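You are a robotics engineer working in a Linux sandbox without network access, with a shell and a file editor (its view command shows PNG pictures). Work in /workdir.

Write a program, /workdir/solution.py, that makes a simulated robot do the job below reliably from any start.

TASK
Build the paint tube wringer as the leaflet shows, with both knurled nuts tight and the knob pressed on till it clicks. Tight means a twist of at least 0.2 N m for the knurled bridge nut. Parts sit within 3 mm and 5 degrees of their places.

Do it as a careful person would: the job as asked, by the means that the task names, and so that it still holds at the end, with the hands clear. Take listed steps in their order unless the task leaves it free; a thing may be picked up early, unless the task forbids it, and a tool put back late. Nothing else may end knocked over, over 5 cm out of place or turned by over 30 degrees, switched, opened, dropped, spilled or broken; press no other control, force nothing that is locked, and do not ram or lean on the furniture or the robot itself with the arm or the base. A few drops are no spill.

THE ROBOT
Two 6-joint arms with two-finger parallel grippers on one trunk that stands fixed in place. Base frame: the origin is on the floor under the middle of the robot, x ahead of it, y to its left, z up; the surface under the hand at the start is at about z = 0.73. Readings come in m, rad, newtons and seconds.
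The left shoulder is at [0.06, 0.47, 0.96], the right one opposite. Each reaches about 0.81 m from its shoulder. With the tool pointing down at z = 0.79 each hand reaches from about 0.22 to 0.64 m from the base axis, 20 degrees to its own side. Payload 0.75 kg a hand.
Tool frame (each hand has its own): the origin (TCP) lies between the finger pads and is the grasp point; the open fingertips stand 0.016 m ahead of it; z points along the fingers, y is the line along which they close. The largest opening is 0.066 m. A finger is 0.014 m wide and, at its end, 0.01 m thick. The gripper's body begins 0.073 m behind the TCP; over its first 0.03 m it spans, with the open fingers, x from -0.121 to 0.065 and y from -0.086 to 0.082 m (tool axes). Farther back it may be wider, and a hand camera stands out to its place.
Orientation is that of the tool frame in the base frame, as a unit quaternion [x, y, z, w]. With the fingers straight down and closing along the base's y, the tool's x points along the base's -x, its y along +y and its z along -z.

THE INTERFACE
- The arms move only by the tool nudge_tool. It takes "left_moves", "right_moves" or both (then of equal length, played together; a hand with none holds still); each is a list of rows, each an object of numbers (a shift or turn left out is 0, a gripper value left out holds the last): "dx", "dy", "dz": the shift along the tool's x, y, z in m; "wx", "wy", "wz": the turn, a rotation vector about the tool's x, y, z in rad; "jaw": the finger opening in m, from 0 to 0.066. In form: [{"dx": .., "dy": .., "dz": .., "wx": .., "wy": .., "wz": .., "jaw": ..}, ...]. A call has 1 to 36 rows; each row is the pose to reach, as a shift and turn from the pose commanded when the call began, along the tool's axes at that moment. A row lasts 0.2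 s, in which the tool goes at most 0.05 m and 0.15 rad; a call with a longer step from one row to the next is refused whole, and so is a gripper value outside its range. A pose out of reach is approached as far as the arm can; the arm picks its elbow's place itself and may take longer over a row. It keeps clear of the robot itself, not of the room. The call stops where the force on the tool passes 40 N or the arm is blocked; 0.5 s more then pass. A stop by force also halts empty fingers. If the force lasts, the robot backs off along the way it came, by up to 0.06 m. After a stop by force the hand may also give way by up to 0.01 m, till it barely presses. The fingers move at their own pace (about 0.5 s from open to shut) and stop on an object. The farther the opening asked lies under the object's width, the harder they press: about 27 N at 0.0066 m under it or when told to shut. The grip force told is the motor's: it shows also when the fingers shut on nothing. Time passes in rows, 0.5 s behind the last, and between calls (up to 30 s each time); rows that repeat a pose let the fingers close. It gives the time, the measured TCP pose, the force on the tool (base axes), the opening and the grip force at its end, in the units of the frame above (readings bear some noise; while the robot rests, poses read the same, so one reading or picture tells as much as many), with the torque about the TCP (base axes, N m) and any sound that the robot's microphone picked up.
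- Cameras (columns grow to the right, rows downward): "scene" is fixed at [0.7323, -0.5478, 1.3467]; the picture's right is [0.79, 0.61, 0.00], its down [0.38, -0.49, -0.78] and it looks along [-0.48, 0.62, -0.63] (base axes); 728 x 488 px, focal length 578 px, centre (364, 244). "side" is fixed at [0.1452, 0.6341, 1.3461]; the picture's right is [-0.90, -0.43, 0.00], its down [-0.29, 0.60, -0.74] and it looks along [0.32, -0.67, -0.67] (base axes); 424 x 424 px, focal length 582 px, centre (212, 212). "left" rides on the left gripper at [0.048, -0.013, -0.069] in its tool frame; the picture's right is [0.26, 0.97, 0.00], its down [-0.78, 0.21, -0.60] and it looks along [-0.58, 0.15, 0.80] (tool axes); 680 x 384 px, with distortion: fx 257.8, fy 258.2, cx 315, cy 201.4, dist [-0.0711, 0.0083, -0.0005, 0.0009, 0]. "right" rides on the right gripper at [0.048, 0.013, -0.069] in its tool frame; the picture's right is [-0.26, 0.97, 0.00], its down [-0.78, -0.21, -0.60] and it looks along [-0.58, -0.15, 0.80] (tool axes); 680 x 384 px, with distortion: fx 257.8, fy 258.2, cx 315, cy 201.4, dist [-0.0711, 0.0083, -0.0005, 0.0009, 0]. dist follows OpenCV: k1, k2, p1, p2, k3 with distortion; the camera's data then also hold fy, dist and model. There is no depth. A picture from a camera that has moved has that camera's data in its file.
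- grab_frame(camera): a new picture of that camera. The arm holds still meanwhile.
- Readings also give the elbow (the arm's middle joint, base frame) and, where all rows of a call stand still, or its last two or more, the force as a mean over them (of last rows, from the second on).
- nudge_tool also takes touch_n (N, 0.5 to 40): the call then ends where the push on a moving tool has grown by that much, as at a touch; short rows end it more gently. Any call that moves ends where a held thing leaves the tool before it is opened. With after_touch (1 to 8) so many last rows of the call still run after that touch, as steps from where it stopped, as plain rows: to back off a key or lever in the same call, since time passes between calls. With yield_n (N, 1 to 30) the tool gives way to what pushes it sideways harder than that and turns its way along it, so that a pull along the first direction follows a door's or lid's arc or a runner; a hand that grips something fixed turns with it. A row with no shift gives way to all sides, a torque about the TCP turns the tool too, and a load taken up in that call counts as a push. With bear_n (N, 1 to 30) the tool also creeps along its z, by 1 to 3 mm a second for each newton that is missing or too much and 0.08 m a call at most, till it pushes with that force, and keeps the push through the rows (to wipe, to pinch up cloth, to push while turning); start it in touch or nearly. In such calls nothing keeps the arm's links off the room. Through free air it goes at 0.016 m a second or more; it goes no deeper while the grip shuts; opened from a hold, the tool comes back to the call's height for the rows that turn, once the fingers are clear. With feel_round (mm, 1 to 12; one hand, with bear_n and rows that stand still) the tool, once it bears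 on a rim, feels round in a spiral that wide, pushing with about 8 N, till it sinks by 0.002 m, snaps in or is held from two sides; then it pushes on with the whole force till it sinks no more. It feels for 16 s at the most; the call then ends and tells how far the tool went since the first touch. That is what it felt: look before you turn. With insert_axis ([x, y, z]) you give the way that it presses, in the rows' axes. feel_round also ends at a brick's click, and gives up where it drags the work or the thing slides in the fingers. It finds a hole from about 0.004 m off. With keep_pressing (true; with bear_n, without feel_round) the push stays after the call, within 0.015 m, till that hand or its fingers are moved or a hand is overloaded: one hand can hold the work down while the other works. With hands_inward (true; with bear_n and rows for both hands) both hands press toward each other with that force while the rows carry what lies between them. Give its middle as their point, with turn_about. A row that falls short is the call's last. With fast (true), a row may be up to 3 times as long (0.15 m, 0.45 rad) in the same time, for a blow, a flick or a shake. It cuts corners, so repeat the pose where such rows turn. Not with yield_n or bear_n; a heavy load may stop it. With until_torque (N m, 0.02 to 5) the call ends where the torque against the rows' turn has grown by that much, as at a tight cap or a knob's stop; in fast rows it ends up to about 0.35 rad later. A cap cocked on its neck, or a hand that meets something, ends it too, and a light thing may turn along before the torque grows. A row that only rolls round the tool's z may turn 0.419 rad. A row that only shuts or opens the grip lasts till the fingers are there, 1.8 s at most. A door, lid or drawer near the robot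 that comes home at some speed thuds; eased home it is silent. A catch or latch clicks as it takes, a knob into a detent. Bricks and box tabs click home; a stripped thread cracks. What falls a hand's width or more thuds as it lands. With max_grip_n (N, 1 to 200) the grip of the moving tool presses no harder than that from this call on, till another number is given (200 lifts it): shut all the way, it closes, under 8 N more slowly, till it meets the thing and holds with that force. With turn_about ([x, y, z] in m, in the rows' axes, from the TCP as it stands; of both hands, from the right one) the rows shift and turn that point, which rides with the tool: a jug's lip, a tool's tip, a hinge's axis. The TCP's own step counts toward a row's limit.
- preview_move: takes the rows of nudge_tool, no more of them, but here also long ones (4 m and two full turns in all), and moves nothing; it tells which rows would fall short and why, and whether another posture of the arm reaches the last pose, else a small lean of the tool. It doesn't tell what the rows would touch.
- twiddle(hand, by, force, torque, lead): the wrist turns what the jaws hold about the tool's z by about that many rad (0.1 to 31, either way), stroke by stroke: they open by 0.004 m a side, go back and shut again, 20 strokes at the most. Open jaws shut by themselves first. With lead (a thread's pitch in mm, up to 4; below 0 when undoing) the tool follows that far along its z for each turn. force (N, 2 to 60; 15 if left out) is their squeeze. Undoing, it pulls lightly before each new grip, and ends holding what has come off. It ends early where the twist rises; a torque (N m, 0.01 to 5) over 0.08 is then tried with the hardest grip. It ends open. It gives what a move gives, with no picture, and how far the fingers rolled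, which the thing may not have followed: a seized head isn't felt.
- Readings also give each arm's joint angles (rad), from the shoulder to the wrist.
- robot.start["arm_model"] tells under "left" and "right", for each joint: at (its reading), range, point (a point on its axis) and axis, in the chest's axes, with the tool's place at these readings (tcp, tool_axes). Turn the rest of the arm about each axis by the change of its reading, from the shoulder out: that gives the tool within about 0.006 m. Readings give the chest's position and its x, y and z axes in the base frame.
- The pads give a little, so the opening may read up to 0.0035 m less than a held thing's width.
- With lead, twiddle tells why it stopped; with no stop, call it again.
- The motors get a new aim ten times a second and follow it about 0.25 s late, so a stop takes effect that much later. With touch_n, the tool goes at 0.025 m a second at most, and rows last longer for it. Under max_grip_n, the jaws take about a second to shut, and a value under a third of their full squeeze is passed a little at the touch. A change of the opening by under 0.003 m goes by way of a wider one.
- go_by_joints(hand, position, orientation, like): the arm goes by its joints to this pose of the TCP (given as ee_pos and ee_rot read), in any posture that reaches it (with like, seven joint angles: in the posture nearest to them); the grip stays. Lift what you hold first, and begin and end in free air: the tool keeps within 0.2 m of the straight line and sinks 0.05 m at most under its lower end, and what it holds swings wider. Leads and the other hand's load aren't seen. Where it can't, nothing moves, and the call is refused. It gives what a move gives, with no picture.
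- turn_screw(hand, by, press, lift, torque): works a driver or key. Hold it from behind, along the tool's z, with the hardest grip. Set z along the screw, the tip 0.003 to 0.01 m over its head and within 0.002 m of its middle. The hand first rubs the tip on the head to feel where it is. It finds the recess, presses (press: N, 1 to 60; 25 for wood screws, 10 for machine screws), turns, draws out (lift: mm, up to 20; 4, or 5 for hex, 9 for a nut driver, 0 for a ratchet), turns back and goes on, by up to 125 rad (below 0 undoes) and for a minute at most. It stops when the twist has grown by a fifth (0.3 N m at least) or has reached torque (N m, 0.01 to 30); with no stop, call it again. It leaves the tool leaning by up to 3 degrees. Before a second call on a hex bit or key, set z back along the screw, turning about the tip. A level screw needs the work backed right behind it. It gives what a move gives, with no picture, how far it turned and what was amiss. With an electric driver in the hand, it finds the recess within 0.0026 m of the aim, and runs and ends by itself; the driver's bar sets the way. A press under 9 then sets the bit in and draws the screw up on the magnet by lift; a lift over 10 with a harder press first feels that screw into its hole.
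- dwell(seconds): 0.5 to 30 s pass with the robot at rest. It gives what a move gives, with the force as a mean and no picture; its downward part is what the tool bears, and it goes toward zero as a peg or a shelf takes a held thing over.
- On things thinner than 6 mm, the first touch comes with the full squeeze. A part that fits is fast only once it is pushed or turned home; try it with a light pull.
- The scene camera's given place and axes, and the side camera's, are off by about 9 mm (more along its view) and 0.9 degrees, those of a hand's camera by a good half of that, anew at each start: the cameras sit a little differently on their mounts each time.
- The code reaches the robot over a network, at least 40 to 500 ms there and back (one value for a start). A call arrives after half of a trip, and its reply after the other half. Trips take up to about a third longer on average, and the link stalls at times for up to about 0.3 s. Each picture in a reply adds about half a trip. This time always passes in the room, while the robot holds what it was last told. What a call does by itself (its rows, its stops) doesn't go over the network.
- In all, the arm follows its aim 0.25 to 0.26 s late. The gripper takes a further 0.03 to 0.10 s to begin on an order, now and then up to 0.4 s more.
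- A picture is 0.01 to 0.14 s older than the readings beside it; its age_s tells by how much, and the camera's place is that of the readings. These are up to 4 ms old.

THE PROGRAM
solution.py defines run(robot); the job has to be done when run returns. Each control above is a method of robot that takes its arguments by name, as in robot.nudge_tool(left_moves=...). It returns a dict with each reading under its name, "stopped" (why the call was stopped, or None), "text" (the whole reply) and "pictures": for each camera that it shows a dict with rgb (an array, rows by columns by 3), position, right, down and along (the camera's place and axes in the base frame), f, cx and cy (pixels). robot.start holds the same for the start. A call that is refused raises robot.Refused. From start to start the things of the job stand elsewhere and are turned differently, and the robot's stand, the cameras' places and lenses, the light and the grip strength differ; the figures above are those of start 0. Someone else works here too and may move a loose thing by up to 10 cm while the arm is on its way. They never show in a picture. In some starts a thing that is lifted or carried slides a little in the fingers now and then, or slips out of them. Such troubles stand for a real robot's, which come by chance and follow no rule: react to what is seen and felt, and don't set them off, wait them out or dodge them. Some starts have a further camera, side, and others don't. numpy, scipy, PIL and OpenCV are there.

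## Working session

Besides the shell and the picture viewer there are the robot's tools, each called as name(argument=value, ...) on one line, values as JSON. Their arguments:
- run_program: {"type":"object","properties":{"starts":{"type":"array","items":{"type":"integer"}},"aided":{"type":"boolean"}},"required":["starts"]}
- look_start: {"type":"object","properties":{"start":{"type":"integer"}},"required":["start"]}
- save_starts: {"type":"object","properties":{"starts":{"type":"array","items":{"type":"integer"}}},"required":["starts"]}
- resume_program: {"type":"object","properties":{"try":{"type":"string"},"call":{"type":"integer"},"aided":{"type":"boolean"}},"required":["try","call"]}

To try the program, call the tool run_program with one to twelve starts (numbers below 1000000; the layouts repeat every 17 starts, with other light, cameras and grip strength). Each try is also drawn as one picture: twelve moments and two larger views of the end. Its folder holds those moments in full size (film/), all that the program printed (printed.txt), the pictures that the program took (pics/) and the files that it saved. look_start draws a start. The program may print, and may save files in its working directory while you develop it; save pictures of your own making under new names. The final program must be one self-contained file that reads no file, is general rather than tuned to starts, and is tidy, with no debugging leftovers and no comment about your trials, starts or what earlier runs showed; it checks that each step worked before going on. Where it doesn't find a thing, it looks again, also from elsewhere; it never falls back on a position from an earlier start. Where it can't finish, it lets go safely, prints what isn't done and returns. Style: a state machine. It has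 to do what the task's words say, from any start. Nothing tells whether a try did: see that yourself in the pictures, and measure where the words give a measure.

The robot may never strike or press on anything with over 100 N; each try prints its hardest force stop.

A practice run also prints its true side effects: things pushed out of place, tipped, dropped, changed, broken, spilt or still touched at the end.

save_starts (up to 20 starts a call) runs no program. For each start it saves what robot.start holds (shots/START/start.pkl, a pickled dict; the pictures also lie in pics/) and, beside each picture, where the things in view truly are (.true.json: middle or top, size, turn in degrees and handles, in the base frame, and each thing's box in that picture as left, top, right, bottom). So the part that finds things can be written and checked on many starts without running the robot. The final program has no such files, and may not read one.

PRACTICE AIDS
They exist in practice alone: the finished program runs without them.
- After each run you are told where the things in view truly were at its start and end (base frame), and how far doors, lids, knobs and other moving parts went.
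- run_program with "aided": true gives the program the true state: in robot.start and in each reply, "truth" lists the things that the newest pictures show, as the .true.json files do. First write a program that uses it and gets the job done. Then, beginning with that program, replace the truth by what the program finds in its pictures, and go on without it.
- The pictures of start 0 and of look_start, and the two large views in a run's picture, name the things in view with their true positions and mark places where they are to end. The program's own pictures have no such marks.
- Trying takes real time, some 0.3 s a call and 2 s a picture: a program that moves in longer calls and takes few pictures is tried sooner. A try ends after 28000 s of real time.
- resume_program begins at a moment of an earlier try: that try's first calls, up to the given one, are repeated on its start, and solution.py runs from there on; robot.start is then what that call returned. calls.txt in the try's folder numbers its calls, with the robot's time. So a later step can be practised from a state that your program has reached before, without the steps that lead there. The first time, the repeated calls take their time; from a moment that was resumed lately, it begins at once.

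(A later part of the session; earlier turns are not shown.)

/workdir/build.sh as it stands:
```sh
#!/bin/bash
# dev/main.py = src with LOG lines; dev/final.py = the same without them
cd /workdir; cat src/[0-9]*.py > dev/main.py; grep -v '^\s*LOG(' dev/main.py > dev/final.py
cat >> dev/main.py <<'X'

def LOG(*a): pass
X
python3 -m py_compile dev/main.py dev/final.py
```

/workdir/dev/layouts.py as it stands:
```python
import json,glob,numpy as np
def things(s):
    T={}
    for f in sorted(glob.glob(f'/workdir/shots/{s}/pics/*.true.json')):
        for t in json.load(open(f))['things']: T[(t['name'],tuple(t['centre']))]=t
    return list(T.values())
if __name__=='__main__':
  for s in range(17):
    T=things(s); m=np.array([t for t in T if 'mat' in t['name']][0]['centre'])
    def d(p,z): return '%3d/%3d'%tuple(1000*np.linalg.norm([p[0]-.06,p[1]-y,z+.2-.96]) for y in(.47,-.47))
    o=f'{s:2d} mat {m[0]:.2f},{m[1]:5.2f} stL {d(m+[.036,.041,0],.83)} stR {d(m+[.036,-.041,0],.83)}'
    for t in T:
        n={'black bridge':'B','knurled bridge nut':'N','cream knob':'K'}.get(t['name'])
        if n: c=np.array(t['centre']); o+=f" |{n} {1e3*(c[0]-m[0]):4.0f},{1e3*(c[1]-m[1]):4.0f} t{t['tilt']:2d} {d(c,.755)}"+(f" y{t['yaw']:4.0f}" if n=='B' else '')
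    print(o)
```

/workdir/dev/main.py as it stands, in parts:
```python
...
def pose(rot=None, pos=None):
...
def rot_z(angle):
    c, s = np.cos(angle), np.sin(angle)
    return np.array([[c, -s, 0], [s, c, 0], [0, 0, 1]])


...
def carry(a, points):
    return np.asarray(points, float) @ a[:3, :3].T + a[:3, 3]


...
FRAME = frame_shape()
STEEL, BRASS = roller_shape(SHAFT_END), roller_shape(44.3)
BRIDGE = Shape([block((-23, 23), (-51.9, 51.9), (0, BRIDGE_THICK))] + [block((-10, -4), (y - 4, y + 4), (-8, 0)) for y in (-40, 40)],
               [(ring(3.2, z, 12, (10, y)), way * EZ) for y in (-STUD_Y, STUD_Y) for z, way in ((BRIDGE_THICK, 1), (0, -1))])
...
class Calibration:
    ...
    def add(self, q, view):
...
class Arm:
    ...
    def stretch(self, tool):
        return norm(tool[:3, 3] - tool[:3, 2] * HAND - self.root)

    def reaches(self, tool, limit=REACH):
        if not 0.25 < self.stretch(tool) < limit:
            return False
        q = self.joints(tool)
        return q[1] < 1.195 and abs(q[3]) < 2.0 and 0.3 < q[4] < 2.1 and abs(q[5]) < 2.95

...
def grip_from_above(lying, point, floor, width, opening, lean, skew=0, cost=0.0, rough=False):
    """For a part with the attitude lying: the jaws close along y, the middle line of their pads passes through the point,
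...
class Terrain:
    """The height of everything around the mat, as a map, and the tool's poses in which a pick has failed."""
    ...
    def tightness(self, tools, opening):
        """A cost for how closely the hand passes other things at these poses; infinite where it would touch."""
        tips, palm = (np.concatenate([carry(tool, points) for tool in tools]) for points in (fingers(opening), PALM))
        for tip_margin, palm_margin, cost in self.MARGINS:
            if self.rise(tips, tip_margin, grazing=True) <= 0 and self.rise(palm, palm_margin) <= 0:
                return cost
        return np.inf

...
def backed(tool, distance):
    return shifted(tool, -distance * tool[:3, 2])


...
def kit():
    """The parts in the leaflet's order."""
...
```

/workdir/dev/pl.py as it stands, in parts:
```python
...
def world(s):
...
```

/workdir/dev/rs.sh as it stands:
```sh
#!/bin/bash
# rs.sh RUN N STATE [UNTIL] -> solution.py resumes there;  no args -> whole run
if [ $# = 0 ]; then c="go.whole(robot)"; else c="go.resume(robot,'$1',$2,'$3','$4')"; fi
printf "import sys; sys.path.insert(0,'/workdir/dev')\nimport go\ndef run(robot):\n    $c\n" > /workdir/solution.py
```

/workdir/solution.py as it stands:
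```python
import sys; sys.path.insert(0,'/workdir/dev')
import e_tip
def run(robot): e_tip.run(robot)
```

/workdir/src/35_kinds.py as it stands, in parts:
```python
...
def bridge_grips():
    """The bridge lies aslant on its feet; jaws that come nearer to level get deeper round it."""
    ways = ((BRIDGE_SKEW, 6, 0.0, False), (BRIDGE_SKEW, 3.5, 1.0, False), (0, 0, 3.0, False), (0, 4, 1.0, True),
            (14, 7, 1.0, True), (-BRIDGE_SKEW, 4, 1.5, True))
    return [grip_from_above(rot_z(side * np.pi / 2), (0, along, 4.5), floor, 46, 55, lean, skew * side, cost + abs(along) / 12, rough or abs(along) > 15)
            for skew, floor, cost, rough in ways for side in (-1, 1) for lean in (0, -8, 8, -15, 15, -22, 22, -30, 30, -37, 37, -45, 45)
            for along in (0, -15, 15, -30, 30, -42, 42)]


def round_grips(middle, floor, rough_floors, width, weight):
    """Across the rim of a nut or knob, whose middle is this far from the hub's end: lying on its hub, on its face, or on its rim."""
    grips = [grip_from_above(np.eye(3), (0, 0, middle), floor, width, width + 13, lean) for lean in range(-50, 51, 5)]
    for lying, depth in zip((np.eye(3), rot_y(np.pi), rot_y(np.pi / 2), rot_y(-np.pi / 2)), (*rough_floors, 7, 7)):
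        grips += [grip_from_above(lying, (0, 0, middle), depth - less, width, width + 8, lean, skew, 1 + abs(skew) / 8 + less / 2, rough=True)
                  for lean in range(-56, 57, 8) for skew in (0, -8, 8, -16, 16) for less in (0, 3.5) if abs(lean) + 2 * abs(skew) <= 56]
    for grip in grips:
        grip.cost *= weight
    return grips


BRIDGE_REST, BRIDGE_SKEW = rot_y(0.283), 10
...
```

```bash
cd /workdir; cat src/70_job*; cat dev/pl.py; cat dev/go.py
```

```text
# ---------------------------------------------------------------------------------------------- the job

THREAD_START, LEAD, FEEL_HEIGHT = 6.3 * MM, 1 * MM / (2 * np.pi), 0.9 * MM
APPROACH, CAUGHT, SNAP_TRAVEL = 8 * MM, 3.5 * MM, 2.5 * MM
WIGGLES = np.array([2, 3, 4, 4]) * MM
SEATED = np.array([0.8 * MM, 1.5 * MM, 0.6 * MM, 0.01, 0.01, 0.01])
ON_STUD = np.array([0.3 * MM, 0.3 * MM, 3 * MM, 0.005, 0.005, 1e-4])
NUDGES = np.array([[0, 0], [0, 0], [0.8, 0], [-0.8, 0], [0, 0.8], [0, -0.8]]) * MM
TIGHT, ROLL_FRICTION = 0.2, 0.06
KNURL, ASTRAY, SEAT_PLAY = 0.4 * MM, 2.2 * MM, 1.5 * MM
REGRIP_PLAY = np.array([0.9, 1.2, 1.6]) * MM
FIRM_STROKE = np.arange(11) * 0.06
MOST_TURNS, MOST_FIRM_STROKES = 14, 12
MOST_TROUBLES = 12


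def kit():
    """The parts in the leaflet's order."""
    def seat(rot, *place):
        return pose(rot, np.array(place) * MM)

    nut_level = CHEEK_TOP + BRIDGE_THICK
    return [Part("steel roller", STEEL_KIND, seat(ALONG_SHAFT, SLOT_X, 0, 38), EZ, 47 * MM),
            Part("brass roller", BRASS_KIND, seat(ALONG_SHAFT, SLOT_X, 0, 59.5), EZ, 26 * MM),
            Part("bridge", BRIDGE_KIND, seat(None, STUD_X - 10, 0, CHEEK_TOP), EZ, (STUD_TOP - CHEEK_TOP) * MM),
            Part("left nut", NUT_KIND, seat(None, STUD_X, STUD_Y, nut_level), EZ, (STUD_TOP - nut_level) * MM),
            Part("right nut", NUT_KIND, seat(None, STUD_X, -STUD_Y, nut_level), EZ, (STUD_TOP - nut_level) * MM),
            Part("knob", KNOB_KIND, seat(ALONG_SHAFT, SLOT_X, -53.5, 38), -EY, 14.5 * MM)]


class Job:
    """The assembly as a state machine: each state is a method that gives the next state."""

    def __init__(self, robot):
        self.robot, self.parts = robot, kit()
        self.bench = self.part = self.turner = None
        self.calibrated = False
        self.troubles = 0

    def step(self, state):
        try:
            return state()
        except (Trouble, self.robot.Refused, np.linalg.LinAlgError) as trouble:
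            print("Trouble:", trouble)
            LOG("TROUBLE", trouble)
            self.troubles += 1
            return self.recover if self.bench and self.troubles < MOST_TROUBLES else self.give_up

    # ------------------------------------------------------------------ states

    def look_round(self):
        bench = self.bench = self.bench or Bench(self.robot, self.parts)
        for arm in bench.arms:
            arm.reset_command()
        views = bench.calibrate(bench.right) + bench.calibrate(bench.left)
        self.calibrated = True
        bench.find_lost(views)
        return self.choose_part

    def choose_part(self):
        self.part = next((part for part in self.parts if not part.done), None)
        if self.part is None:
            return self.finish
        return {NUT_KIND: self.start_nut, KNOB_KIND: self.press_on}.get(self.part.kind, self.lower_in)

    def lower_in(self):
        bench, part = self.bench, self.part
        if not self.sits(part):
            puts = choices(bench.arms, part.kind, part.kind.fine_grips, self.at(part.seat), bench.terrain(part), EZ)
            self.thread(part, self.take(part, puts), 0.0)
            self.leave(part)
        part.fitted = part.done = True
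        return self.choose_part

    def start_nut(self):
        bench, nut = self.bench, self.part
        loose = [part for part in self.parts if part.kind is NUT_KIND and not part.fitted]
        for part, place in zip(loose, sorted((part.place for part in loose), key=self.nut_order)):
            part.place = place
        puts = turning_choices(bench.arms, self.at(nut.seat), bench.terrain(nut))
        if puts and self.sits(nut, nut.entry):
            self.turner = min(puts.values(), key=lambda put: put.total)
            self.reach_for(nut, self.turner)
        else:
            self.turner = bench.fetch(nut, puts)
            self.thread(nut, nut.seat @ pose(rot_z(self.turner.arc[0])), THREAD_START)
            nut.arm.relax()
            nut.place = self.at(raised(nut.seat, THREAD_START))
        nut.arm, nut.fitted = None, True
        return self.run_nut_down

    def run_nut_down(self):
        """Long strokes, till the fingers slip round the seated nut. Least is the lowest that it may be by now."""
        nut, put = self.part, self.turner
        height = least = self.bench.misfit(nut)[0]
        unseen = 0.0
        LOG("arc", len(put.arc), np.degrees(np.arccos(-put.grip.tool[2, 2])))
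        for _ in range(int(MOST_TURNS * 2 * np.pi / np.ptp(put.arc)) + 2):
            turned, slipped, _ = self.stroke(nut, put, put.arc[0] - put.arc, least)
            height, least, unseen = height - LEAD * turned, least - LEAD * turned, unseen + turned
            if unseen > 6 or slipped or least < FEEL_HEIGHT:
                height, unseen = self.nut_height(nut, max(height, 0.0), put.arm), 0.0
                least = min(least, height)
            if slipped and height < SEAT_PLAY:
                return self.tighten_nut
            self.grip_again(nut, put, height, put.arc[0])
        raise Trouble(f"the {nut.name} does not run down its stud")

    def tighten_nut(self):
        """Short, slow strokes with the hardest grip; longer ones would squeeze the fingers off the nut."""
        nut, put, twists = self.part, self.turner, []
        for _ in range(MOST_FIRM_STROKES):
            self.grip_again(nut, put, 0.0, put.arc.mean() + FIRM_STROKE.mean())
            _, slipped, twist = self.stroke(nut, put, FIRM_STROKE, 0.0, through=True)
            twists += [twist] * slipped
            if self.nut_height(nut, 0.0, put.arm) < SEAT_PLAY and is_tight(twists):
                nut.arm, nut.width, nut.held = put.arm, put.grip.width, inverse(put.arm.tool) @ self.at(nut.seat)
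                self.leave(nut)
                nut.done = True
                return self.choose_part
        raise Trouble(f"the {nut.name} does not get tight")

    def press_on(self):
        bench, knob = self.bench, self.part
        if not (self.clicked() and self.sits(knob)):
            way_in = bench.frame.place[:3, :3] @ knob.way_in
            goal = shifted(self.at(knob.seat), way_in * 3 * MM)
            seat = self.take(knob, choices(bench.arms, KNOB_KIND, KNOB_KIND.fine_grips, goal, bench.terrain(knob), way_in))
            bench.travel(knob.arm, knob.arm.pulled_in(self.tool_for(knob, seat, knob.way_in * 0.04 + EZ * 0.08)))
            self.check_both(knob)
            bench.sounds.clear()
            aim = self.thread(knob, seat, SNAP_TRAVEL)
            while not self.clicked():
                aim -= 1.5 * MM
                if aim < -16 * MM:
                    raise Trouble("the knob did not click")
                self.push(knob, seat, knob.way_in * aim)
                LOG("press", aim * 1e3, self.offset(knob, seat) * 1e3, knob.arm.force)
            self.leave(knob)
            if not self.clicked():
                raise Trouble("the knob came loose again")
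        knob.fitted = knob.done = True
        return self.choose_part

    def recover(self):
        """Frees the hands, and finds the frame and every loose part anew."""
        bench = self.bench
        if not self.calibrated:
            return self.look_round
        for arm in bench.arms:
            if arm not in bench.parked:
                bench.withdraw(arm)
            load = bench.load_of(arm)
            if load is not None:
                if bench.frame.lost:
                    bench.relocate(bench.frame, arm)
                bench.lay_down(load, {})
        for part in bench.things:
            part.fitted, part.lost = part.done, not part.done
        bench.find_lost()
        return self.choose_part

    def give_up(self):
        for arm in self.bench.arms if self.bench else ():
            with suppress(Trouble, self.robot.Refused):
                self.bench.withdraw(arm)
                if self.bench.load_of(arm):
                    self.bench.lay_down(self.bench.load_of(arm), {})
                self.bench.park(arm)
        print("Not done:", ", ".join(part.name for part in self.parts if not part.done) or "clearing the hands")

    def finish(self):
        for arm in self.bench.arms:
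            self.bench.park(arm)
        print("The wringer is built.")

    # ------------------------------------------------------------------ putting parts in

    def at(self, seat):
        return self.bench.frame.place @ seat

    def sits(self, part, play=2.8 * MM):
        along, aside, tilt = self.bench.misfit(part)
        return abs(along) < play and aside < 2.8 * MM and tilt < 0.07

    def clicked(self):
        """Whether the knob's catch was last heard to take rather than to let go."""
        heard = [sound for sound in self.bench.sounds if any(word in sound for word in ("snap", "click", "pop"))]
        return bool(heard) and "pop" not in heard[-1]

    def take(self, part, puts):
        """Fetches the part, and gives its seat turned as suits the hand."""
        frame = self.bench.frame.place
        put = self.bench.fetch(part, puts)
        return pose((inverse(frame) @ put.tool @ inverse(put.grip.shut))[:3, :3], part.seat[:3, 3])

    def tool_for(self, part, seat, offset):
        return self.at(shifted(seat, offset)) @ inverse(part.held)

    def offset(self, part, seat):
        """Where the held part is from its seat, in the frame's axes."""
        return (inverse(self.bench.frame.place) @ part.arm.tool @ part.held)[:3, 3] - seat[:3, 3]

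    def check_both(self, part):
        view = part.arm.look()
        self.bench.measure_load(part, view)
        self.bench.measure_frame(view, part.arm)

    def push(self, part, seat, offset):
        part.arm.move(self.tool_for(part, seat, offset), speed=0.004, free=False)

    def slide(self, part, seat, end, nudge):
        """Feeds the part toward its seat in steps, keeping it lined up, till it is at the end or stays behind. Gives the aim reached."""
        arm, way_in, entry = part.arm, part.way_in, part.entry
        axis, guides = self.bench.frame.place[:3, :3] @ way_in, carry(part.held, part.kind.guides)
        aim, slack, stuck_at, wiggles = entry + APPROACH, 0.0, np.inf, []
        while True:
            distance = self.offset(part, seat) @ way_in
            LOG("slide", aim * 1e3, self.offset(part, seat) * 1e3, arm.force)
            if distance > entry + MM:
                slack = min(distance - aim, 3.5 * MM)
            behind = distance - aim - slack
            if distance < stuck_at - 1.5 * MM:
                stuck_at, wiggles = distance, list(WIGGLES)
            if distance < end + 0.3 * MM or behind > CAUGHT and (distance < end + 1.5 * MM or not wiggles):
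                return aim
            if behind > CAUGHT:
                LOG("  wiggle")
                arm.wiggle(wiggles.pop(0))
                aim -= MM
            else:
                close = -MM < distance - entry < 4.5 * MM
                if behind < CAUGHT / 2:
                    arm.settle(self.tool_for(part, seat, way_in * distance + nudge), guides, axis, (0.6 if close else 1.1) * MM, tries=1 + 2 * close)
                aim -= 2 * MM if abs(distance - entry) < 6 * MM or behind > CAUGHT / 2 else 3.5 * MM
            self.push(part, seat, way_in * aim + nudge)

    def thread(self, part, seat, end):
        """Lines the held part up before its entry and slides it in till it is this far from its seat.
        Tries anew where it catches. Gives the aim reached."""
        arm, way_in, entry = part.arm, part.way_in, part.entry
        self.bench.travel(arm, arm.pulled_in(self.tool_for(part, seat, way_in * (entry + 0.024))))
        for nudge in NUDGES @ np.array([EX, np.cross(way_in, EX)]):
            arm.move(self.tool_for(part, seat, way_in * (entry + APPROACH + 0.005)), speed=0.006)
            self.check_both(part)
            arm.move(self.tool_for(part, seat, way_in * (entry + APPROACH) + nudge), speed=0.004)
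            aim = self.slide(part, seat, end, nudge)
            self.check_both(part)
            along, _, tilt = self.bench.misfit(part)
            LOG("threaded", self.offset(part, seat) * 1e3, np.degrees(tilt))
            if along - end < min(2.5 * MM, (entry - end) / 2) and tilt < 0.13:
                return aim
        raise Trouble(f"the {part.name} does not go into its place")

    def leave(self, part):
        """Lets go, and sees that the part sits in its place."""
        bench, arm = self.bench, part.arm
        bench.let_go(part)
        part.place, part.fitted = self.at(part.seat), True
        view = arm.look()
        bench.measure_frame(view, arm)
        if not bench.measure(part, view, SEATED, (5, 3)) or not self.sits(part):
            raise Trouble(f"the {part.name} does not sit in its place")
        part.place = self.at(part.seat)

    # ------------------------------------------------------------------ nuts

    def nut_order(self, place):
        """A nut that is on the stud already comes first, else the one farther left."""
        return norm((place - self.at(self.part.seat))[:3, 3]) > 15 * MM, -place[1, 3]

    def stroke(self, nut, put, angles, height, through=False):
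        """Turns the held nut clockwise about its stud, near its seat step by step. Fingers that slip ride up on the knurl,
        which ends the stroke unless it is to go through. Gives the angle done, whether they slipped, and the most twist felt."""
        arm, axis = put.arm, self.at(nut.seat)
        start = inverse(axis) @ arm.tool
        tools = [axis @ pose(rot_z(-angle), -EZ * min(LEAD * angle, max(height, 0))) @ start for angle in angles]
        done, narrowest, slipped, twist, astray = 0, arm.opening, False, 0.0, False
        while done < len(angles) - 1 and not astray and (through or not slipped):
            goal = max(done + 1, int((height - LEAD * angles > FEEL_HEIGHT).sum()) - 1)
            arm.swing_round(tools, done, goal, wait=2)
            done, narrowest, twist = goal, min(narrowest, arm.opening), max(twist, arm.torque[2])
            astray = norm(gap(arm.tool, tools[done])[:2]) > ASTRAY
            slipped = bool(slipped or arm.opening > narrowest + KNURL or arm.torque[2] > TIGHT + ROLL_FRICTION)
            LOG("stroke", angles[done], (height - LEAD * angles[done]) * 1e3, gap(arm.tool, tools[done]), arm.opening * 1e3, arm.torque[2], slipped)
        return angles[done], slipped, twist

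    def nut_height(self, nut, guess, arm):
        view = arm.look()
        nut.place = self.at(raised(nut.seat, guess))
        self.bench.measure_frame(view, arm)
        if not self.bench.measure(nut, view, ON_STUD):
            raise Trouble(f"the {nut.name} is not on its stud")
        return self.bench.misfit(nut)[0]

    def reach_for(self, nut, put):
        """Brings the open hand down round a nut that is on its stud."""
        bench, arm, height = self.bench, put.arm, self.bench.misfit(nut)[0]
        bench.park(bench.other(arm))
        arm.set_jaws(put.grip.opening)
        bench.travel(arm, backed(raised(put.tool, height), HOVER))
        height = self.nut_height(nut, height, arm)
        arm.move(backed(self.at(raised(nut.seat, height) @ pose(rot_z(put.arc[0]))) @ put.grip.tool, 0.004), speed=0.008)
        self.grip_again(nut, put, height, put.arc[0])

    def grip_again(self, nut, put, height, angle):
        """Opens, swings to this angle of the arc and takes hold of the nut anew."""
        arm, arc = put.arm, put.arc
        arm.relax()
        arm.set_jaws(put.grip.opening)
        level = raised(self.at(nut.seat), max(1.5 * MM, height - MM))
        here = arc[0] - (arc[0] + 0.3 - yaw_of(inverse(level) @ arm.tool @ inverse(put.grip.tool))) % (2 * np.pi) + 0.3
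        tools = [level @ pose(rot_z(a)) @ put.grip.tool for a in np.linspace(here, angle, int(abs(angle - here) / ARC_STEP) + 2)]
        arm.swing_round(tools, 0, len(tools) - 1)
        middle = carry(inverse(put.grip.tool), [NUT_KIND.centre])
        if not any(arm.settle(tools[-1], middle, EZ, within, 2 * within, 3) for within in REGRIP_PLAY):
            raise Trouble(f"the hand cannot get round the {nut.name}")
        arm.set_jaws(0)
        if abs(arm.opening - put.grip.width) > 3 * MM:
            raise Trouble(f"the {nut.name} is not on its stud")
        arm.relax()


def is_tight(twists):
    """From the most twist felt in each stroke that slipped. It is read at rest, when some of it has eased, so a clear one
    counts soon and a bare one only after more strokes."""
    return any(len(twists) >= count and max(twists) > level for count, level in ((2, TIGHT + 2 * ROLL_FRICTION), (4, TIGHT + ROLL_FRICTION), (7, TIGHT)))


def run(robot):
    job = Job(robot)
    state = job.look_round
    while state:
        state = job.step(state)
from data import *
import time
SEATS={'steel':pose(ALONG_SHAFT,[.02,0,.038]),'brass':pose(ALONG_SHAFT,[.02,0,.059]),'bridge':pose(None,[.027,0,.074]),'nutL':pose(None,[.037,.04,.0893]),'nutR':pose(None,[.037,-.04,.0893]),'knob':pose(ALONG_SHAFT,[.02,-.048,.038])}
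def world(s):
    T=true_things(s); m=np.array([t for t in layouts.things(s%17) if 'mat' in t['name']][0]['centre']); m[2]=.738
    L,R=H.load('/workdir/runs/019_start22/state_63.pkl')
    for a in (L,R): a.model.base_guess=pose(None,-m); a.model._set(np.zeros(18)); a.touch_up=np.eye(4)
    P={}
    for n,c,t in T:
        tilt=np.radians(t['tilt']); tr=turn([tilt,0,0])
        if n=='black bridge': r=rot_z(np.radians(t['yaw']+90))@rot_y(tilt); P['bridge']=(BRIDGE_KIND,pose(r,c-r@[0,0,.0005]))
        if n=='cream knob': P['knob']=(KNOB_KIND,KNOB_KIND.squared(pose(tr,c-tr@[0,0,.011]+[0,0,.001*(tilt>0)])))
        if 'nut' in n: P['nut1' if 'nut1' not in P else 'nut2']=(NUT_KIND,NUT_KIND.squared(pose(tr,c-tr@[0,0,.007])))
    P['steel']=(STEEL_KIND,pose(ALONG_SHAFT,[-.06,.175,.0145])); P['brass']=(BRASS_KIND,pose(ALONG_SHAFT,[.04,.175,.0145]))
    return L,R,P,[(ROBOT_SLAB,pose(None,-m)),(FIXTURES,np.eye(4))],m
def simulate(L,R,P,fixed,F=np.eye(4)):
    o=''; ks=sorted(['nut1','nut2'],key=lambda k:-P[k][1][1,3]); cost=[0]
    main.LOG=lambda *a: cost.__setitem__(0,a[1])
    lean=lambda t:np.degrees(angle_between(t[:3,2],-EZ))
    for name,seat in (('steel','steel'),('brass','brass'),('bridge','bridge'),(ks[0],'nutL'),(ks[1],'nutR'),('knob','knob')):
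        kind,place=P[name]; T=Terrain(fixed+[(FRAME,F)]+[(k.shape,p) for n,(k,p) in P.items() if n!=name])
        K=[p.seat for p in kit()]; S={'steel':K[0],'brass':K[1],'bridge':K[2],'nutL':K[3],'nutR':K[4],'knob':shifted(K[5],[0,-.003,0])}[seat]
        puts=turning_choices([L,R],S,T) if kind is NUT_KIND else choices([L,R],kind,kind.fine_grips,S,T,-EY if name=='knob' else EZ)
        o+=f' |{seat[:4]}'
        for k in range(4):
            pk,put=plan([L,R],kind,place,puts,T)
            if pk is None: o+=' NONE'; break
            o+=f' {cost[0]:.1f}'*(k==0)+f' {pk.arm.side[0]}{lean(pk.tool):.0f}'+'r'*pk.grip.rough
            if put is not None: o+=f'>{lean(put.tool):.0f}'+(f'a{len(put.arc)}' if kind is NUT_KIND else ''); break
            c,_,_,place=relay(kind,place,[Choice(0,pk.arm,pk.grip,pk.tool)],puts,T)
            o+=f'({place[0,3]*1e3:.0f},{place[1,3]*1e3:.0f})'
        P[name]=(kind,F@S)
    return o
if __name__=='__main__':
  import main
  for s in eval(sys.argv[1]) if len(sys.argv)>1 else range(17):
    L,R,P,fixed,m=world(s); t0=time.time()
    print(f'{s:2d}',simulate(L,R,P,fixed),f'{time.time()-t0:.0f}s',flush=True)
import sys; sys.path.insert(0,'/workdir/dev')
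import main,harness as H,traceback,numpy as np,time
main.MOST_TROUBLES=5
def drive(robot,job,state,until=None):
    t0=time.time()
    try:
        while state and not (until and until in (state.__name__, job.part and job.part.name)):
            state=job.step(state)
            if state and state.__name__!='choose_part': H.save(robot,job,state.__name__+' '+(job.part.name if job.part else ''))
    except Exception as e:
        main.LOG(traceback.format_exc()); print('FAILED',state.__name__,robot.n,repr(e))
    print('calls',robot.n,'t',robot.clock,'real',int(time.time()-t0),'cpu',int(time.process_time()))
def resume(robot,run,n,name,until=None):
    robot,job=H.resume(robot,run,n)
    drive(robot,job,getattr(job,name),until)
def whole(robot):
    robot=H.wrap(robot); job=main.Job(robot); drive(robot,job,job.look_round)
```

```bash
cd /workdir/dev; python3 layouts.py | head -60; cat data.py; cat harness.py; (timeout 550 python3 pl.py "range(0,17,2)" > /tmp/a.txt & timeout 550 python3 pl.py "range(1,17,2)" > /tmp/b.txt; wait); sort -n /tmp/a.txt /tmp/b.txt
```

```text
 0 mat 0.39, 0.03 stL 545/656 stR 608/591 |B   26,-259 t15 784/429 y 139 |N  102,  77 t 0 564/720 |N -114,-247 t 0 720/332 |K -107,  25 t 0 471/570
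 1 mat 0.44, 0.03 stL 580/686 stR 639/623 |B   -1,-221 t16 761/470 y 120 |N -115, -59 t 0 565/514 |N  121, -80 t 0 722/653 |K  103,  85 t 0 599/758
 2 mat 0.49, 0.08 stL 586/755 stR 638/693 |B  -95,-266 t 0 736/439 y  -7 |N  106, 154 t 0 585/884 |N -144,-183 t 0 640/465 |K  147,-106 t 0 760/728
 3 mat 0.34, 0.03 stL 513/630 stR 579/561 |B  120,   7 t16 589/645 y  67 |N -126,-248 t 0 705/295 |N  -37,-150 t 0 638/426 |K   57,-115 t 0 649/511
 4 mat 0.39, 0.08 stL 510/698 stR 569/630 |B   95,-106 t16 653/614 y -20 |N  -12,-206 t 0 675/468 |N -146,-157 t 0 577/433 |K  -98, -59 t 0 505/543
 5 mat 0.34, 0.13 stL 440/718 stR 499/645 |B   33,-140 t 5 573/556 y -79 |N  136,-158 t 0 648/606 |N  -62,-146 t 0 532/503 |K  -42,-273 t39 657/404
 6 mat 0.44, 0.03 stL 580/686 stR 639/623 |B -137,-239 t 7 721/356 y  88 |N -118, 117 t 0 415/670 |N  123,-111 t 0 746/635 |K -127, -20 t 0 525/542
 7 mat 0.44,-0.07 stL 653/610 stR 717/553 |B   21,-162 t 4 808/466 y -80 |N   35,-267 t44 907/435 |N  147, -19 t 0 768/650 |K -130,-200 t 0 781/320
 8 mat 0.34, 0.13 stL 440/718 stR 499/645 |B   94,-167 t 2 630/572 y-172 |N  107,-104 t 0 589/629 |N   -1, -97 t 0 518/575 |K   72,-231 t 0 670/509
 9 mat 0.49, 0.18 stL 532/836 stR 575/770 |B   85,-217 t16 722/672 y-164 |N  153,  74 t 0 621/929 |N  -35,-248 t 0 667/563 |K -119,-253 t 0 625/504
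10 mat 0.49, 0.18 stL 532/836 stR 575/770 |B   18,-116 t16 604/697 y-180 |N   89, -38 t 0 613/802 |N   17,-294 t 0 735/571 |K  -66,-301 t 0 694/504
11 mat 0.49,-0.02 stL 650/680 stR 709/623 |B   19,-151 t16 782/539 y 122 |N  109, -77 t 0 782/655 |N -143, -33 t 0 596/506 |K  107,-162 t 0 844/609
12 mat 0.44, 0.08 stL 547/726 stR 603/661 |B  139, -51 t16 681/719 y  89 |N  116, 158 t 0 547/864 |N -101,-215 t 0 666/435 |K  -56,-331 t 0 790/391
13 mat 0.39, 0.08 stL 510/698 stR 569/630 |B   96,-259 t33 776/515 y 178 |N  -15,-258 t 0 720/429 |N  140, -76 t 0 661/667 |K  -67,-192 t 0 638/444
14 mat 0.44, 0.03 stL 580/686 stR 639/623 |B  -48,-264 t14 778/407 y-126 |N  102,  98 t 0 591/768 |N  120,  35 t 0 643/732 |K -142,-147 t 0 633/425
15 mat 0.44,-0.02 stL 616/647 stR 678/587 |B   56,-228 t 4 840/489 y  14 |N  100, -78 t 0 743/607 |N   -2,-109 t 0 708/509 |K -135,-271 t39 799/303
16 mat 0.44, 0.13 stL 517/767 stR 568/700 |B   36,-276 t13 743/527 y -86 |N  124,  56 t 0 578/827 |N -109, -42 t 0 468/620 |K -126, 121 t 0 335/764
import sys; sys.path.insert(0,'/workdir/dev')
from exp import *
from mont import mont
import layouts,glob
def load(run):
    V=H.views(run)
    for v in V: v.fingers=finger_mask(v,v.mount,v.opening)
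    return V
def true_things(s):
    T=layouts.things(s%17); m=np.array([t for t in T if 'mat' in t['name']][0]['centre']); m[2]=0.738
    return [(t['name'],np.array(t['centre'])-m,t) for t in T]
def overlay(v,items,size=(340,260),zoom=None,centre=None,draw=True,gamma=0.7):
    sh,pl=items[0]; px=v.project(carry(pl,sh.corners)); c=(px.min(0)+px.max(0))/2 if centre is None else v.project(np.array(centre))
    z=zoom or min(6,0.85*min(np.array(size)/(px.max(0)-px.min(0))))
    M=np.array([[z,0,size[0]/2-z*c[0]],[0,z,size[1]/2-z*c[1]]])
    im=cv2.warpAffine((255*(v.rgb[...,::-1]/255)**gamma).astype(np.uint8),M,size,flags=cv2.INTER_CUBIC)
    for k,(sh,pl) in enumerate(items if draw else []):
        P,T,o=sh.edges(pl,v,items[:k]+items[k+1:])
        for p,oo in zip(v.project(P)@M[:,:2].T+M[:,2],o): cv2.circle(im,tuple((p*8).round().astype(int)),6,(255,255,0) if oo else (0,255,0),-1,cv2.LINE_AA,3)
    return im
def refine(build,P,groups,free,iters=6,spread=None,span=4):
    """groups: [[pose, views, others]]; refines the named params together with the poses"""
    P=dict(P)
    for it in range(iters):
        sh=build(**P); V0=sh.corners
        # barycentric weights of samples
        W=np.zeros((len(sh.points),len(V0)))
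        for i,(p,t) in enumerate(zip(sh.points,sh.tangents)):
            on=np.nonzero(norm(np.cross(V0-p,t))<2e-7)[0]; s=(V0[on]-p)@t
            if (s<0).any() and (s>0).any():
                a=on[s<0][s[s<0].argmax()]; b=on[s>0][s[s>0].argmin()]; sa,sb=s[s<0].max(),s[s>0].min(); W[i,a]=sb/(sb-sa); W[i,b]=-sa/(sb-sa)
        hole=W.sum(1)==0; D=[]
        for k in free:
            s2=build(**{**P,k:P[k]+0.01}); d=W@(s2.corners-V0)/0.01
            if hole.any(): d[hole]=(s2.points[-hole.sum():]-sh.points[hole])/0.01
            D.append(d)
        D=np.array(D); N=np.eye(len(free))/1.5**2; g=np.zeros(len(free)); sc=[]
        for G in groups:
            sp=G[3] if len(G)>3 else spread
            G[0],s=fit(sh,G[0],G[1],sp,G[2],spans=(span,3)); sc.append(s); pl=G[0]; A=[];b=[];w=[]
            for v in G[1]:
                pts,tan,_=sh.edges(pl,v,G[2])
                if not len(pts): continue
                idx=np.array([norm(sh.points-p).argmin() for p in carry(inverse(pl),pts)])
                px,ac,off,st=edge_peaks(v,pts,tan,span)
                sl=np.stack([((v.project(pts+1e-5*e)-px)*ac).sum(1) for e in np.eye(3)],1)/1e-5
                width=1.6 if it<iters//2 else 0.9
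                be=st*np.exp(-(off/width)**2/2); be/=be.sum(1,keepdims=True)+0.15
                A.append(np.c_[np.einsum('kij,ij->ik',D[:,idx]@pl[:3,:3].T,sl),sl,np.cross(pts-pl[:3,3],sl)]); b.append((be*off).sum(1)); w.append(be.sum(1))
            A,b,w=map(np.concatenate,(A,b,w)); n=len(free); Hh=A.T@(A*w[:,None]); gg=A.T@b
            Hp=Hh[n:,n:]+np.diag(1/np.array(sp)**2); K=Hh[:n,n:]@np.linalg.inv(Hp)
            N+=Hh[:n,:n]-K@Hh[n:,:n]; g+=gg[:n]-K@gg[n:]
        d=np.linalg.solve(N,g)
        for k,x in zip(free,d): P[k]=round(P[k]+1.3*x,3)
    print('scores',np.array(sc)); print({k:(round(float(P[k]),2),round(float(s),2)) for k,s in zip(free,np.sqrt(np.diag(np.linalg.inv(N))))})
    return P
"""dev only: logs views, counts calls, pickles state"""
import pickle, sys, os, time, copy, numpy as np
np.set_printoptions(precision=1,suppress=True,linewidth=190)
import main
class Proxy:
    def __init__(s,robot): s._r=robot; s.start=robot.start; s.Refused=robot.Refused; s.n=0; s.truth=robot.start.get('truth'); s.f=open('replies.txt','a'); s.clock=0
    def __getattr__(s,k):
        if k.startswith('__'): raise AttributeError(k)
        def f(**kw):
            r=getattr(s._r,k)(**kw)
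            s.n+=1
            if r.get('truth'): s.truth=r['truth']
            s.clock=r.get('clock',s.clock)
            sides=[x for x in('left','right') if x+'_moves' in kw or kw.get('hand')==x] or ['left','right']
            t=[l for l in r['text'].splitlines() if not l.startswith(('chest','left_elbow','right_elbow','truth','left_ee_rot','right_ee_rot')+tuple(x+'_' for x in('left','right') if x not in sides))]
            print(s.n,k,{a:(b if not a.endswith('moves') else len(b)) for a,b in kw.items()},' | '.join(t),file=s.f,flush=True)
            odd=[l for l in t if not l.startswith(('left_','right_','clock','taken','left joints','right joints'))]
            if odd: main.LOG('!!',*odd)
            return r
        return f
def consts():
    d={}
    for k,v in vars(main).items():
        if isinstance(v,(main.Shape,main.Kind)): d[id(v)]=k
    return d
class P(pickle.Pickler):
    def persistent_id(s,o): return 'robot' if isinstance(o,Proxy) else s.c.get(id(o))
def dump(o,name):
    with open(name,'wb') as f: p=P(f); p.c=consts(); p.dump(o)
def load(name,robot=None):
    class U(pickle.Unpickler):
        def persistent_load(s,i): return robot if i=='robot' else getattr(main,i)
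    with open(name,'rb') as f: return U(f).load()
def log_views(main):
    look=main.Arm.look
    def f(self,*a,**k):
        v=look(self,*a,**k); v.side=self.side; v.call=self.robot.n; v.opening=self.opening; v.truth=self.robot.truth; v.mount=self.model.mount
        w=copy.copy(v); w.__dict__.pop('soft',None); w.fingers=None
        os.makedirs('views',exist_ok=True); dump(w,f'views/{v.call:04d}.pkl')
        if not v.located: main.LOG('(unlocated)')
        return v
    main.Arm.look=f
    send=main.Arm._send
    def h(self,commands,**k):
        r=send(self,commands,**k)
        with open('moves.pkl','ab') as f: pickle.dump(dict(n=self.robot.n,side=self.side,ok=r,cmd=np.array([main.backward(self.shoulder,c) for c in commands]),q=self.q,force=self.force,torque=self.torque,aim=self.aim,ways=self.ways,lag=self.friction.state.copy(),shoulder=self.shoulder,clock=self.robot.clock),f)
        return r
    main.Arm._send=h
    fit=main.fit
    def g(shape,guess,views,*a,**k):
        r=fit(shape,guess,views,*a,**k)
        if len(views)==1 and hasattr(views[0],'call'):
            with open('fits.pkl','ab') as f: pickle.dump((views[0].call,consts().get(id(shape)),guess,r[0],r[1],views[0].place),f)
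        return r
    main.fit=g
def fits(run,name='fits'):
    out=[]
    with open(f'/workdir/runs/{run}/{name}.pkl','rb') as f:
        try:
            while 1: out.append(pickle.load(f))
        except EOFError: return out
def views(run):
    import glob
    return [load(f) for f in sorted(glob.glob(f'/workdir/runs/{run}/views/*.pkl'))]
def fmt(x):
    if isinstance(x,np.ndarray):
        if x.shape==(4,4):
            return f'<{x[0,3]*1e3:.1f},{x[1,3]*1e3:.1f},{x[2,3]*1e3:.1f} y{np.degrees(main.yaw_of(x)):.0f} t{np.degrees(np.arccos(min(1,abs(x[2,2])))):.0f}>'
        if x.shape==(6,): return '['+' '.join(f'{v*1e3:.1f}' for v in x[:3])+'|'+' '.join(f'{v:.1f}' for v in np.degrees(x[3:]))+']'
        return '['+' '.join(f'{v:.3g}' for v in x.ravel())+']'
    if isinstance(x,(float,np.floating)): return f'{x:.3g}'
    return str(x)
def wrap(robot,n=0,echo=False):
    robot=Proxy(robot); robot.n=n; log_views(main); f=open('log.txt','a')
    def LOG(*a):
        line=f'{robot.n} '+' '.join(map(fmt,a)); print(line,file=f,flush=True)
        if echo: print(line)
    main.LOG=LOG
    return robot
def save(robot,o,tag=''): dump(o,f'state_{robot.n}.pkl'); main.LOG('== state',robot.n,tag,f't={robot.clock}')
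def resume(robot,run,n,echo=False):
    robot=wrap(robot,n,echo); return robot,load(f'/workdir/runs/{run}/state_{n}.pkl',robot)
def resume_at(robot,run,state,n):
    """job of a nearby state, arm bookkeeping as it was after call n"""
    robot=wrap(robot,n); job=load(f'/workdir/runs/{run}/state_{state}.pkl',robot)
    for a in job.bench.arms:
        m=[m for m in fits(run,'moves') if m['n']<=n and m['side']==a.side][-1]
        a.note(robot.start); a.command=main.forward(a.shoulder,m['cmd'][-1]); a.aim=m['aim']; a.ways=m['ways']; a.friction.state=m['lag']
    return robot,job
 0  |stee 0.2 l0>0 |bras 0.2 l0>0 |brid 1.0 r23>22 |nutL 0.0 l5>5a41 |nutR 2.7 r20>20a21 |knob 1.2 r35>55 9s
 1  |stee 0.7 l0>10 |bras 0.7 l10>10 |brid 1.9 r31>30 |nutL 1.5 l5>5a25 |nutR 4.5 r30>30a17 |knob 4.6 l20(-105,38) r35>55 9s
 2  |stee 0.6 l0>10 |bras 0.9 l10>10 |brid 5.1 r0r(-105,-114) l16>15 |nutL 2.1 l10>10a22 |nutR 4.7 l35>35a16 |knob 8.5 r48r(0,-112) r35>55 7s
 3  |stee 0.3 l10>0 |bras 0.1 l0>0 |brid 7.1 l23(106,113) l6>0 |nutL 0.5 l20>20a40 |nutR 1.6 r20>20a27 |knob 1.2 r35>55 15s
 4  |stee 0.1 l0>0 |bras 0.1 l0>0 |brid 6.0 l16>15 |nutL 0.5 l20>20a43 |nutR 2.7 l30>30a24 |knob 1.2 r35>55 8s
 5  |stee 0.3 l10>0 |bras 0.1 l0>0 |brid 1.6 l5>0 |nutL -0.1 l5>5a42 |nutR 1.0 l20>20a41 |knob 1.2 r4>55 8s
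 6  |stee 0.7 l0>10 |bras 0.7 l10>10 |brid 1.8 r30>30 |nutL 1.5 l5>5a25 |nutR 4.1 r30>30a17 |knob 1.2 r35>55 6s
 7  |stee 3.0 l0(-105,75) r0>10 |bras 3.3 l0(-105,75) r0>0 |brid 1.5 r10>8 |nutL 14.1 r25r(105,-75) r25>25a19 |nutR 0.0 r44>0a42 |knob 1.1 r35>55 13s
 8  |stee 0.3 l10>0 |bras 0.1 l0>0 |brid 3.1 l23>22 |nutL 0.1 l10>10a41 |nutR 0.7 l5>5a41 |knob 1.2 r35>55 9s
 9  |stee 0.1 l0>0 |bras 0.1 l0>0 |brid 8.4 r27(-106,-150) l6>0 |nutL 1.1 l15>15a43 |nutR 2.5 l30>30a24 |knob 3.3 r40>56 6s
10  |stee 0.1 l0>0 |bras 0.1 l0>0 |brid 3.1 l16>15 |nutL NONE |nutR 3.3 r5(-140,-188) l0>0a41 |knob 3.3 r40>56 12s
11  |stee 4.0 l10>31 |bras 5.7 l20>28 |brid 4.7 r23>22 |nutL 5.7 l35>35a14 |nutR 5.3 r30>30a16 |knob 1.2 r35>55 5s
12  |stee 0.1 l0>0 |bras 0.1 l0>0 |brid 12.6 r34r(-70,-114) l10>8 |nutL -0.0 l0>0a42 |nutR 3.3 l30>30a20 |knob 1.1 r35>55 7s
13  |stee 0.1 l0>0 |bras 0.1 l0>0 |brid NONE |nutL 5.4 r30(-105,0) l5>5a42 |nutR 2.9 r0(-105,-112) l0>0a41 |knob 1.1 r35>55 26s
14  |stee 0.7 l0>10 |bras 0.7 l10>10 |brid 3.6 r22>22 |nutL 2.1 l15>15a23 |nutR 13.9 l32r(-105,38) r30>30a17 |knob 1.1 r35>55 9s
15  |stee 3.1 l10>22 |bras 2.4 l10>14 |brid 3.6 r16>15 |nutL 5.4 r30>30a14 |nutR 2.2 r15>15a22 |knob 1.2 r4>55 7s
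16  |stee 0.1 l0>0 |bras 0.1 l0>0 |brid 3.5 r3(-70,-111) l10>8 |nutL 0.8 l5>5a42 |nutR -0.1 l0>0a41 |knob 3.9 l0(-105,0) r35>55 9s
```

```bash
cd /workdir/dev; cat > t3.py <<'X'
from pl import *
import main
L,R,P,fixed,m=world(10)
K=[p.seat for p in kit()]
name=sorted(['nut1','nut2'],key=lambda k:-P[k][1][1,3])[0]
kind,place=P[name]; print(place[:3,3])
for label,extra in (('bare',[]),('built',[(STEEL,K[0]),(BRASS,K[1]),(BRIDGE,K[2])])):
  T=Terrain(fixed+[(FRAME,np.eye(4))]+extra)
  res=[]
  for arm in (L,R):
    for lean in range(-56,57,4):
      for skew in range(-24,25,4):
        for depth in (5,1.5):
          g=grip_from_above(np.eye(3),(0,0,8),depth,26.4,26.4+8,lean,skew)
          for yaw in range(0,360,10):
            tool=place@pose(rot_z(np.radians(yaw)))@g.tool
            if not arm.reaches(tool): continue
            c=T.tightness([backed(tool,d) for d in (0,.008,.02,.045)],g.opening)
            if c<np.inf: res.append((c,abs(skew),arm.side,lean,skew,depth,yaw,round(arm.stretch(tool),3)))
  print(label,len(res)); [print(r) for r in sorted(res)[:25]]
X
time python3 t3.py
```

```text
[ 0.1 -0.   0. ]
bare 17
(0.7, 12, 'left', 0, 12, 1.5, 180, np.float64(0.591))
(0.7, 12, 'left', 4, 12, 1.5, 170, np.float64(0.584))
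(3.0, 0, 'left', 8, 0, 1.5, 170, np.float64(0.586))
(3.0, 0, 'left', 8, 0, 1.5, 180, np.float64(0.589))
(3.0, 0, 'left', 12, 0, 5, 180, np.float64(0.577))
(3.0, 4, 'left', 8, -4, 1.5, 160, np.float64(0.588))
(3.0, 4, 'left', 8, 4, 1.5, 170, np.float64(0.581))
(3.0, 4, 'left', 8, 4, 1.5, 180, np.float64(0.581))
(3.0, 8, 'left', 4, 8, 1.5, 170, np.float64(0.589))
(3.0, 8, 'left', 4, 8, 1.5, 180, np.float64(0.586))
(3.0, 8, 'left', 4, 8, 1.5, 190, np.float64(0.583))
(3.0, 8, 'left', 8, 8, 1.5, 170, np.float64(0.575))
(3.0, 8, 'left', 8, 8, 1.5, 180, np.float64(0.573))
(3.0, 12, 'left', 0, 12, 1.5, 190, np.float64(0.585))
(3.0, 12, 'left', 4, 12, 1.5, 180, np.float64(0.578))
(3.0, 12, 'left', 8, 12, 1.5, 170, np.float64(0.57))
(3.0, 12, 'left', 8, 12, 1.5, 180, np.float64(0.565))
built 5
(0.7, 12, 'left', 0, 12, 1.5, 180, np.float64(0.591))
(3.0, 8, 'left', 4, 8, 1.5, 170, np.float64(0.589))
(3.0, 8, 'left', 4, 8, 1.5, 180, np.float64(0.586))
(3.0, 12, 'left', 4, 12, 1.5, 170, np.float64(0.584))
(3.0, 12, 'left', 4, 12, 1.5, 180, np.float64(0.578))
real	0m23.470s
user	0m23.537s
sys	0m0.140s
```

```bash
cd /workdir/dev; cat > t4.py <<'X'
from pl import *
import main
s=int(sys.argv[1])
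L,R,P,fixed,m=world(s)
K=[p.seat for p in kit()]
kind,place=P['bridge']; print(place.round(3)*[1,1,1,1000]); print((carry(place,BRIDGE.corners)*1e3).round(0)[:12])
T=Terrain(fixed+[(FRAME,np.eye(4))]+[(k.shape,p) for n,(k,p) in P.items() if n in('nut1','nut2','knob')])
res=[]
for arm in (L,R):
  for side in (-1,1):
    for lean in range(-48,49,4):
      for skew in (-14,-10,-5,0,5,10,14,20):
        for floor in (6,3.5,0,-2):
          for along in (0,-15,15,-30,30,-42,42):
            g=grip_from_above(rot_z(side*np.pi/2),(0,along,4.5),floor,46,55,lean,skew*side)
            tool=place@g.tool
            if tool[2,2]>-.5 or not arm.reaches(tool): continue
            c=T.tightness([backed(tool,d) for d in (0,.008,.02,.045)],g.opening)
            if c<np.inf: res.append((c,abs(skew),-floor,abs(along),arm.side,side,lean,skew,floor,along,round(float(arm.stretch(tool)),3)))
print(len(res)); seen=set()
for r in sorted(res):
    if (r[7],r[8]) not in seen: seen.add((r[7],r[8])); print(r[0],r[4:])
X
time python3 t4.py 13; python3 t4.py 12; ls ../shots | head -30
```

```text
[[  -0.     1.    -0.    96. ]
 [  -0.8   -0.    -0.5 -259. ]
 [  -0.5    0.     0.8    5. ]
 [   0.     0.     0.  1000. ]]
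[[  45. -238.   17.]
 [  45. -243.   25.]
 [ 149. -241.   17.]
 [ 148. -246.   25.]
 [  43. -276.   -8.]
 [  43. -281.   -0.]
 [ 147. -280.   -8.]
 [ 147. -285.   -0.]
 [  52. -244.    3.]
 [  52. -249.   10.]
 [  60. -245.    3.]
 [  60. -249.   10.]]
992
0.0 ('right', -1, -16, 5, -2, 0, 0.41)
0.0 ('right', -1, -16, 10, 0, 0, 0.419)
0.0 ('right', -1, -16, 10, -2, 0, 0.418)
0.0 ('right', -1, -16, 14, 3.5, 0, 0.428)
0.0 ('right', -1, -16, 14, 0, 0, 0.427)
0.0 ('right', -1, -16, 14, -2, 0, 0.426)
0.0 ('right', -1, -20, 20, 6, 0, 0.43)
0.0 ('right', -1, -20, 20, 3.5, 0, 0.429)
0.0 ('right', -1, -40, 20, 0, 0, 0.384)
0.0 ('right', -1, -40, 20, -2, 0, 0.382)
[[  -1.    -0.    -0.3  139. ]
 [   0.    -1.     0.   -51. ]
 [  -0.3    0.     1.     7. ]
 [   0.     0.     0.  1000. ]]
[[ 162.    1.   13.]
 [ 160.    1.   22.]
 [ 160. -103.   13.]
 [ 158. -103.   22.]
 [ 118.    1.    0.]
 [ 115.    1.    9.]
 [ 116. -103.    0.]
 [ 114. -102.    9.]
 [ 152.   -7.    2.]
 [ 150.   -7.    9.]
 [ 152.  -15.    2.]
 [ 149.  -15.    9.]]
106
0.0 ('right', -1, 28, 0, 0, 30, 0.59)
0.0 ('right', -1, 36, 0, -2, 15, 0.586)
0.7 ('right', -1, 32, 5, 0, 42, 0.589)
0.7 ('right', -1, 36, 5, -2, 30, 0.589)
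3.0 ('right', -1, 36, 5, 3.5, 42, 0.585)
0
1
10
11
12
13
14
15
16
2
3
4
5
6
7
8
9
real	0m11.523s
user	0m11.588s
sys	0m0.156s
```

```bash
cd /workdir; python3 - <<'X'
import re
p='src/35_kinds.py'; s=open(p).read()
old=s[s.index('    ways = ((BRIDGE_SKEW, 6'):s.index('def round_grips')]
new='''    skews, floors = {BRIDGE_SKEW: 0.0, 14: 1.0, 0: 0.5, -BRIDGE_SKEW: 1.5}, {6: 0.0, 3.5: 1.0, 0: 4.0}
    return [grip_from_above(rot_z(side * np.pi / 2), (0, along, 4.5), floor, 46, 55, lean, skew * side,
                            skews[skew] + floors[floor] + abs(along) / 12, rough=abs(along) > 15)
            for skew in skews for floor in floors for side in (-1, 1) for along in (0, -15, 15, -30, 30, -42, 42)
            for lean in (0, -8, 8, -15, 15, -22, 22, -30, 30, -37, 37, -45, 45)]


'''
s=s.replace(old,new)
s=s.replace("for lean in range(-56, 57, 8) for skew in (0, -8, 8, -16, 16) for less in (0, 3.5) if abs(lean) + 2 * abs(skew) <= 56]","for lean in range(-56, 57, 4) for skew in range(-16, 17, 4) for less in (0, 3.5) if abs(lean) + 2 * abs(skew) <= 60]")
open(p,'w').write(s)
X
./build.sh; cd dev; (timeout 570 python3 pl.py "range(0,17,2)" > /tmp/a.txt & timeout 570 python3 pl.py "range(1,17,2)" > /tmp/b.txt; wait); sort -n /tmp/a.txt /tmp/b.txt | cut -d'|' -f1,4-
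```

```text
 0  |brid 1.0 r23>22 |nutL 0.0 l5>5a41 |nutR 2.7 r20>20a21 |knob 1.2 r35>55 12s
 1  |brid 1.9 r31>30 |nutL 1.5 l5>5a25 |nutR 4.5 r30>30a17 |knob 4.6 l20(-105,38) r35>55 14s
 2  |brid 5.3 r10(-105,-114) l16>15 |nutL 2.1 l10>10a22 |nutR 4.7 l35>35a16 |knob 7.2 r44r(105,-112) r40>50 11s
 3  |brid 7.1 l23(106,113) l6>0 |nutL 0.5 l20>20a40 |nutR 1.6 r20>20a27 |knob 1.2 r35>55 16s
 4  |brid 6.0 l16>15 |nutL 0.5 l20>20a43 |nutR 2.7 l30>30a24 |knob 1.2 r35>55 12s
 5  |brid 1.6 l5>0 |nutL -0.1 l5>5a42 |nutR 1.0 l20>20a41 |knob 1.2 r4>55 12s
 6  |brid 1.8 r30>30 |nutL 1.5 l5>5a25 |nutR 4.1 r30>30a17 |knob 1.2 r35>55 11s
 7  |brid 1.5 r10>8 |nutL 13.0 r16r(105,-75) r25>25a19 |nutR 0.0 r44>0a42 |knob 1.1 r35>55 19s
 8  |brid 3.1 l23>22 |nutL 0.1 l10>10a41 |nutR 0.7 l5>5a41 |knob 1.2 r35>55 15s
 9  |brid 9.1 r31r(-70,-111) l6>0 |nutL 1.1 l15>15a43 |nutR 2.5 l30>30a24 |knob 3.3 r40>56 9s
10  |brid 3.1 l16>15 |nutL 10.3 l12r(-105,0) l5>5a42 |nutR 3.3 r5(-140,-188) l0>0a41 |knob 3.3 r40>56 24s
11  |brid 4.7 r23>22 |nutL 5.7 l35>35a14 |nutR 5.3 r30>30a16 |knob 1.2 r35>55 6s
12  |brid 14.1 r34r(-70,-114) l10>8 |nutL -0.0 l0>0a42 |nutR 3.3 l30>30a20 |knob 1.1 r35>55 10s
13  |brid 6.1 r19(-70,-114) l6>0 |nutL 5.4 r30(-105,0) l5>5a42 |nutR 2.9 r0(-105,-112) l0>0a41 |knob 1.1 r35>55 34s
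14  |brid 2.7 r33>30 |nutL 2.1 l15>15a23 |nutR 13.2 l27r(-105,0) r30>30a17 |knob 1.1 r35>55 13s
15  |brid 3.6 r16>15 |nutL 5.4 r30>30a14 |nutR 2.2 r15>15a22 |knob 1.2 r4>55 8s
16  |brid 3.5 r3(-70,-111) l10>8 |nutL 0.8 l5>5a42 |nutR -0.1 l0>0a41 |knob 3.9 l0(-105,0) r35>55 17s
```

```bash
cd /workdir; dev/rs.sh
```

```text
(no output)
```

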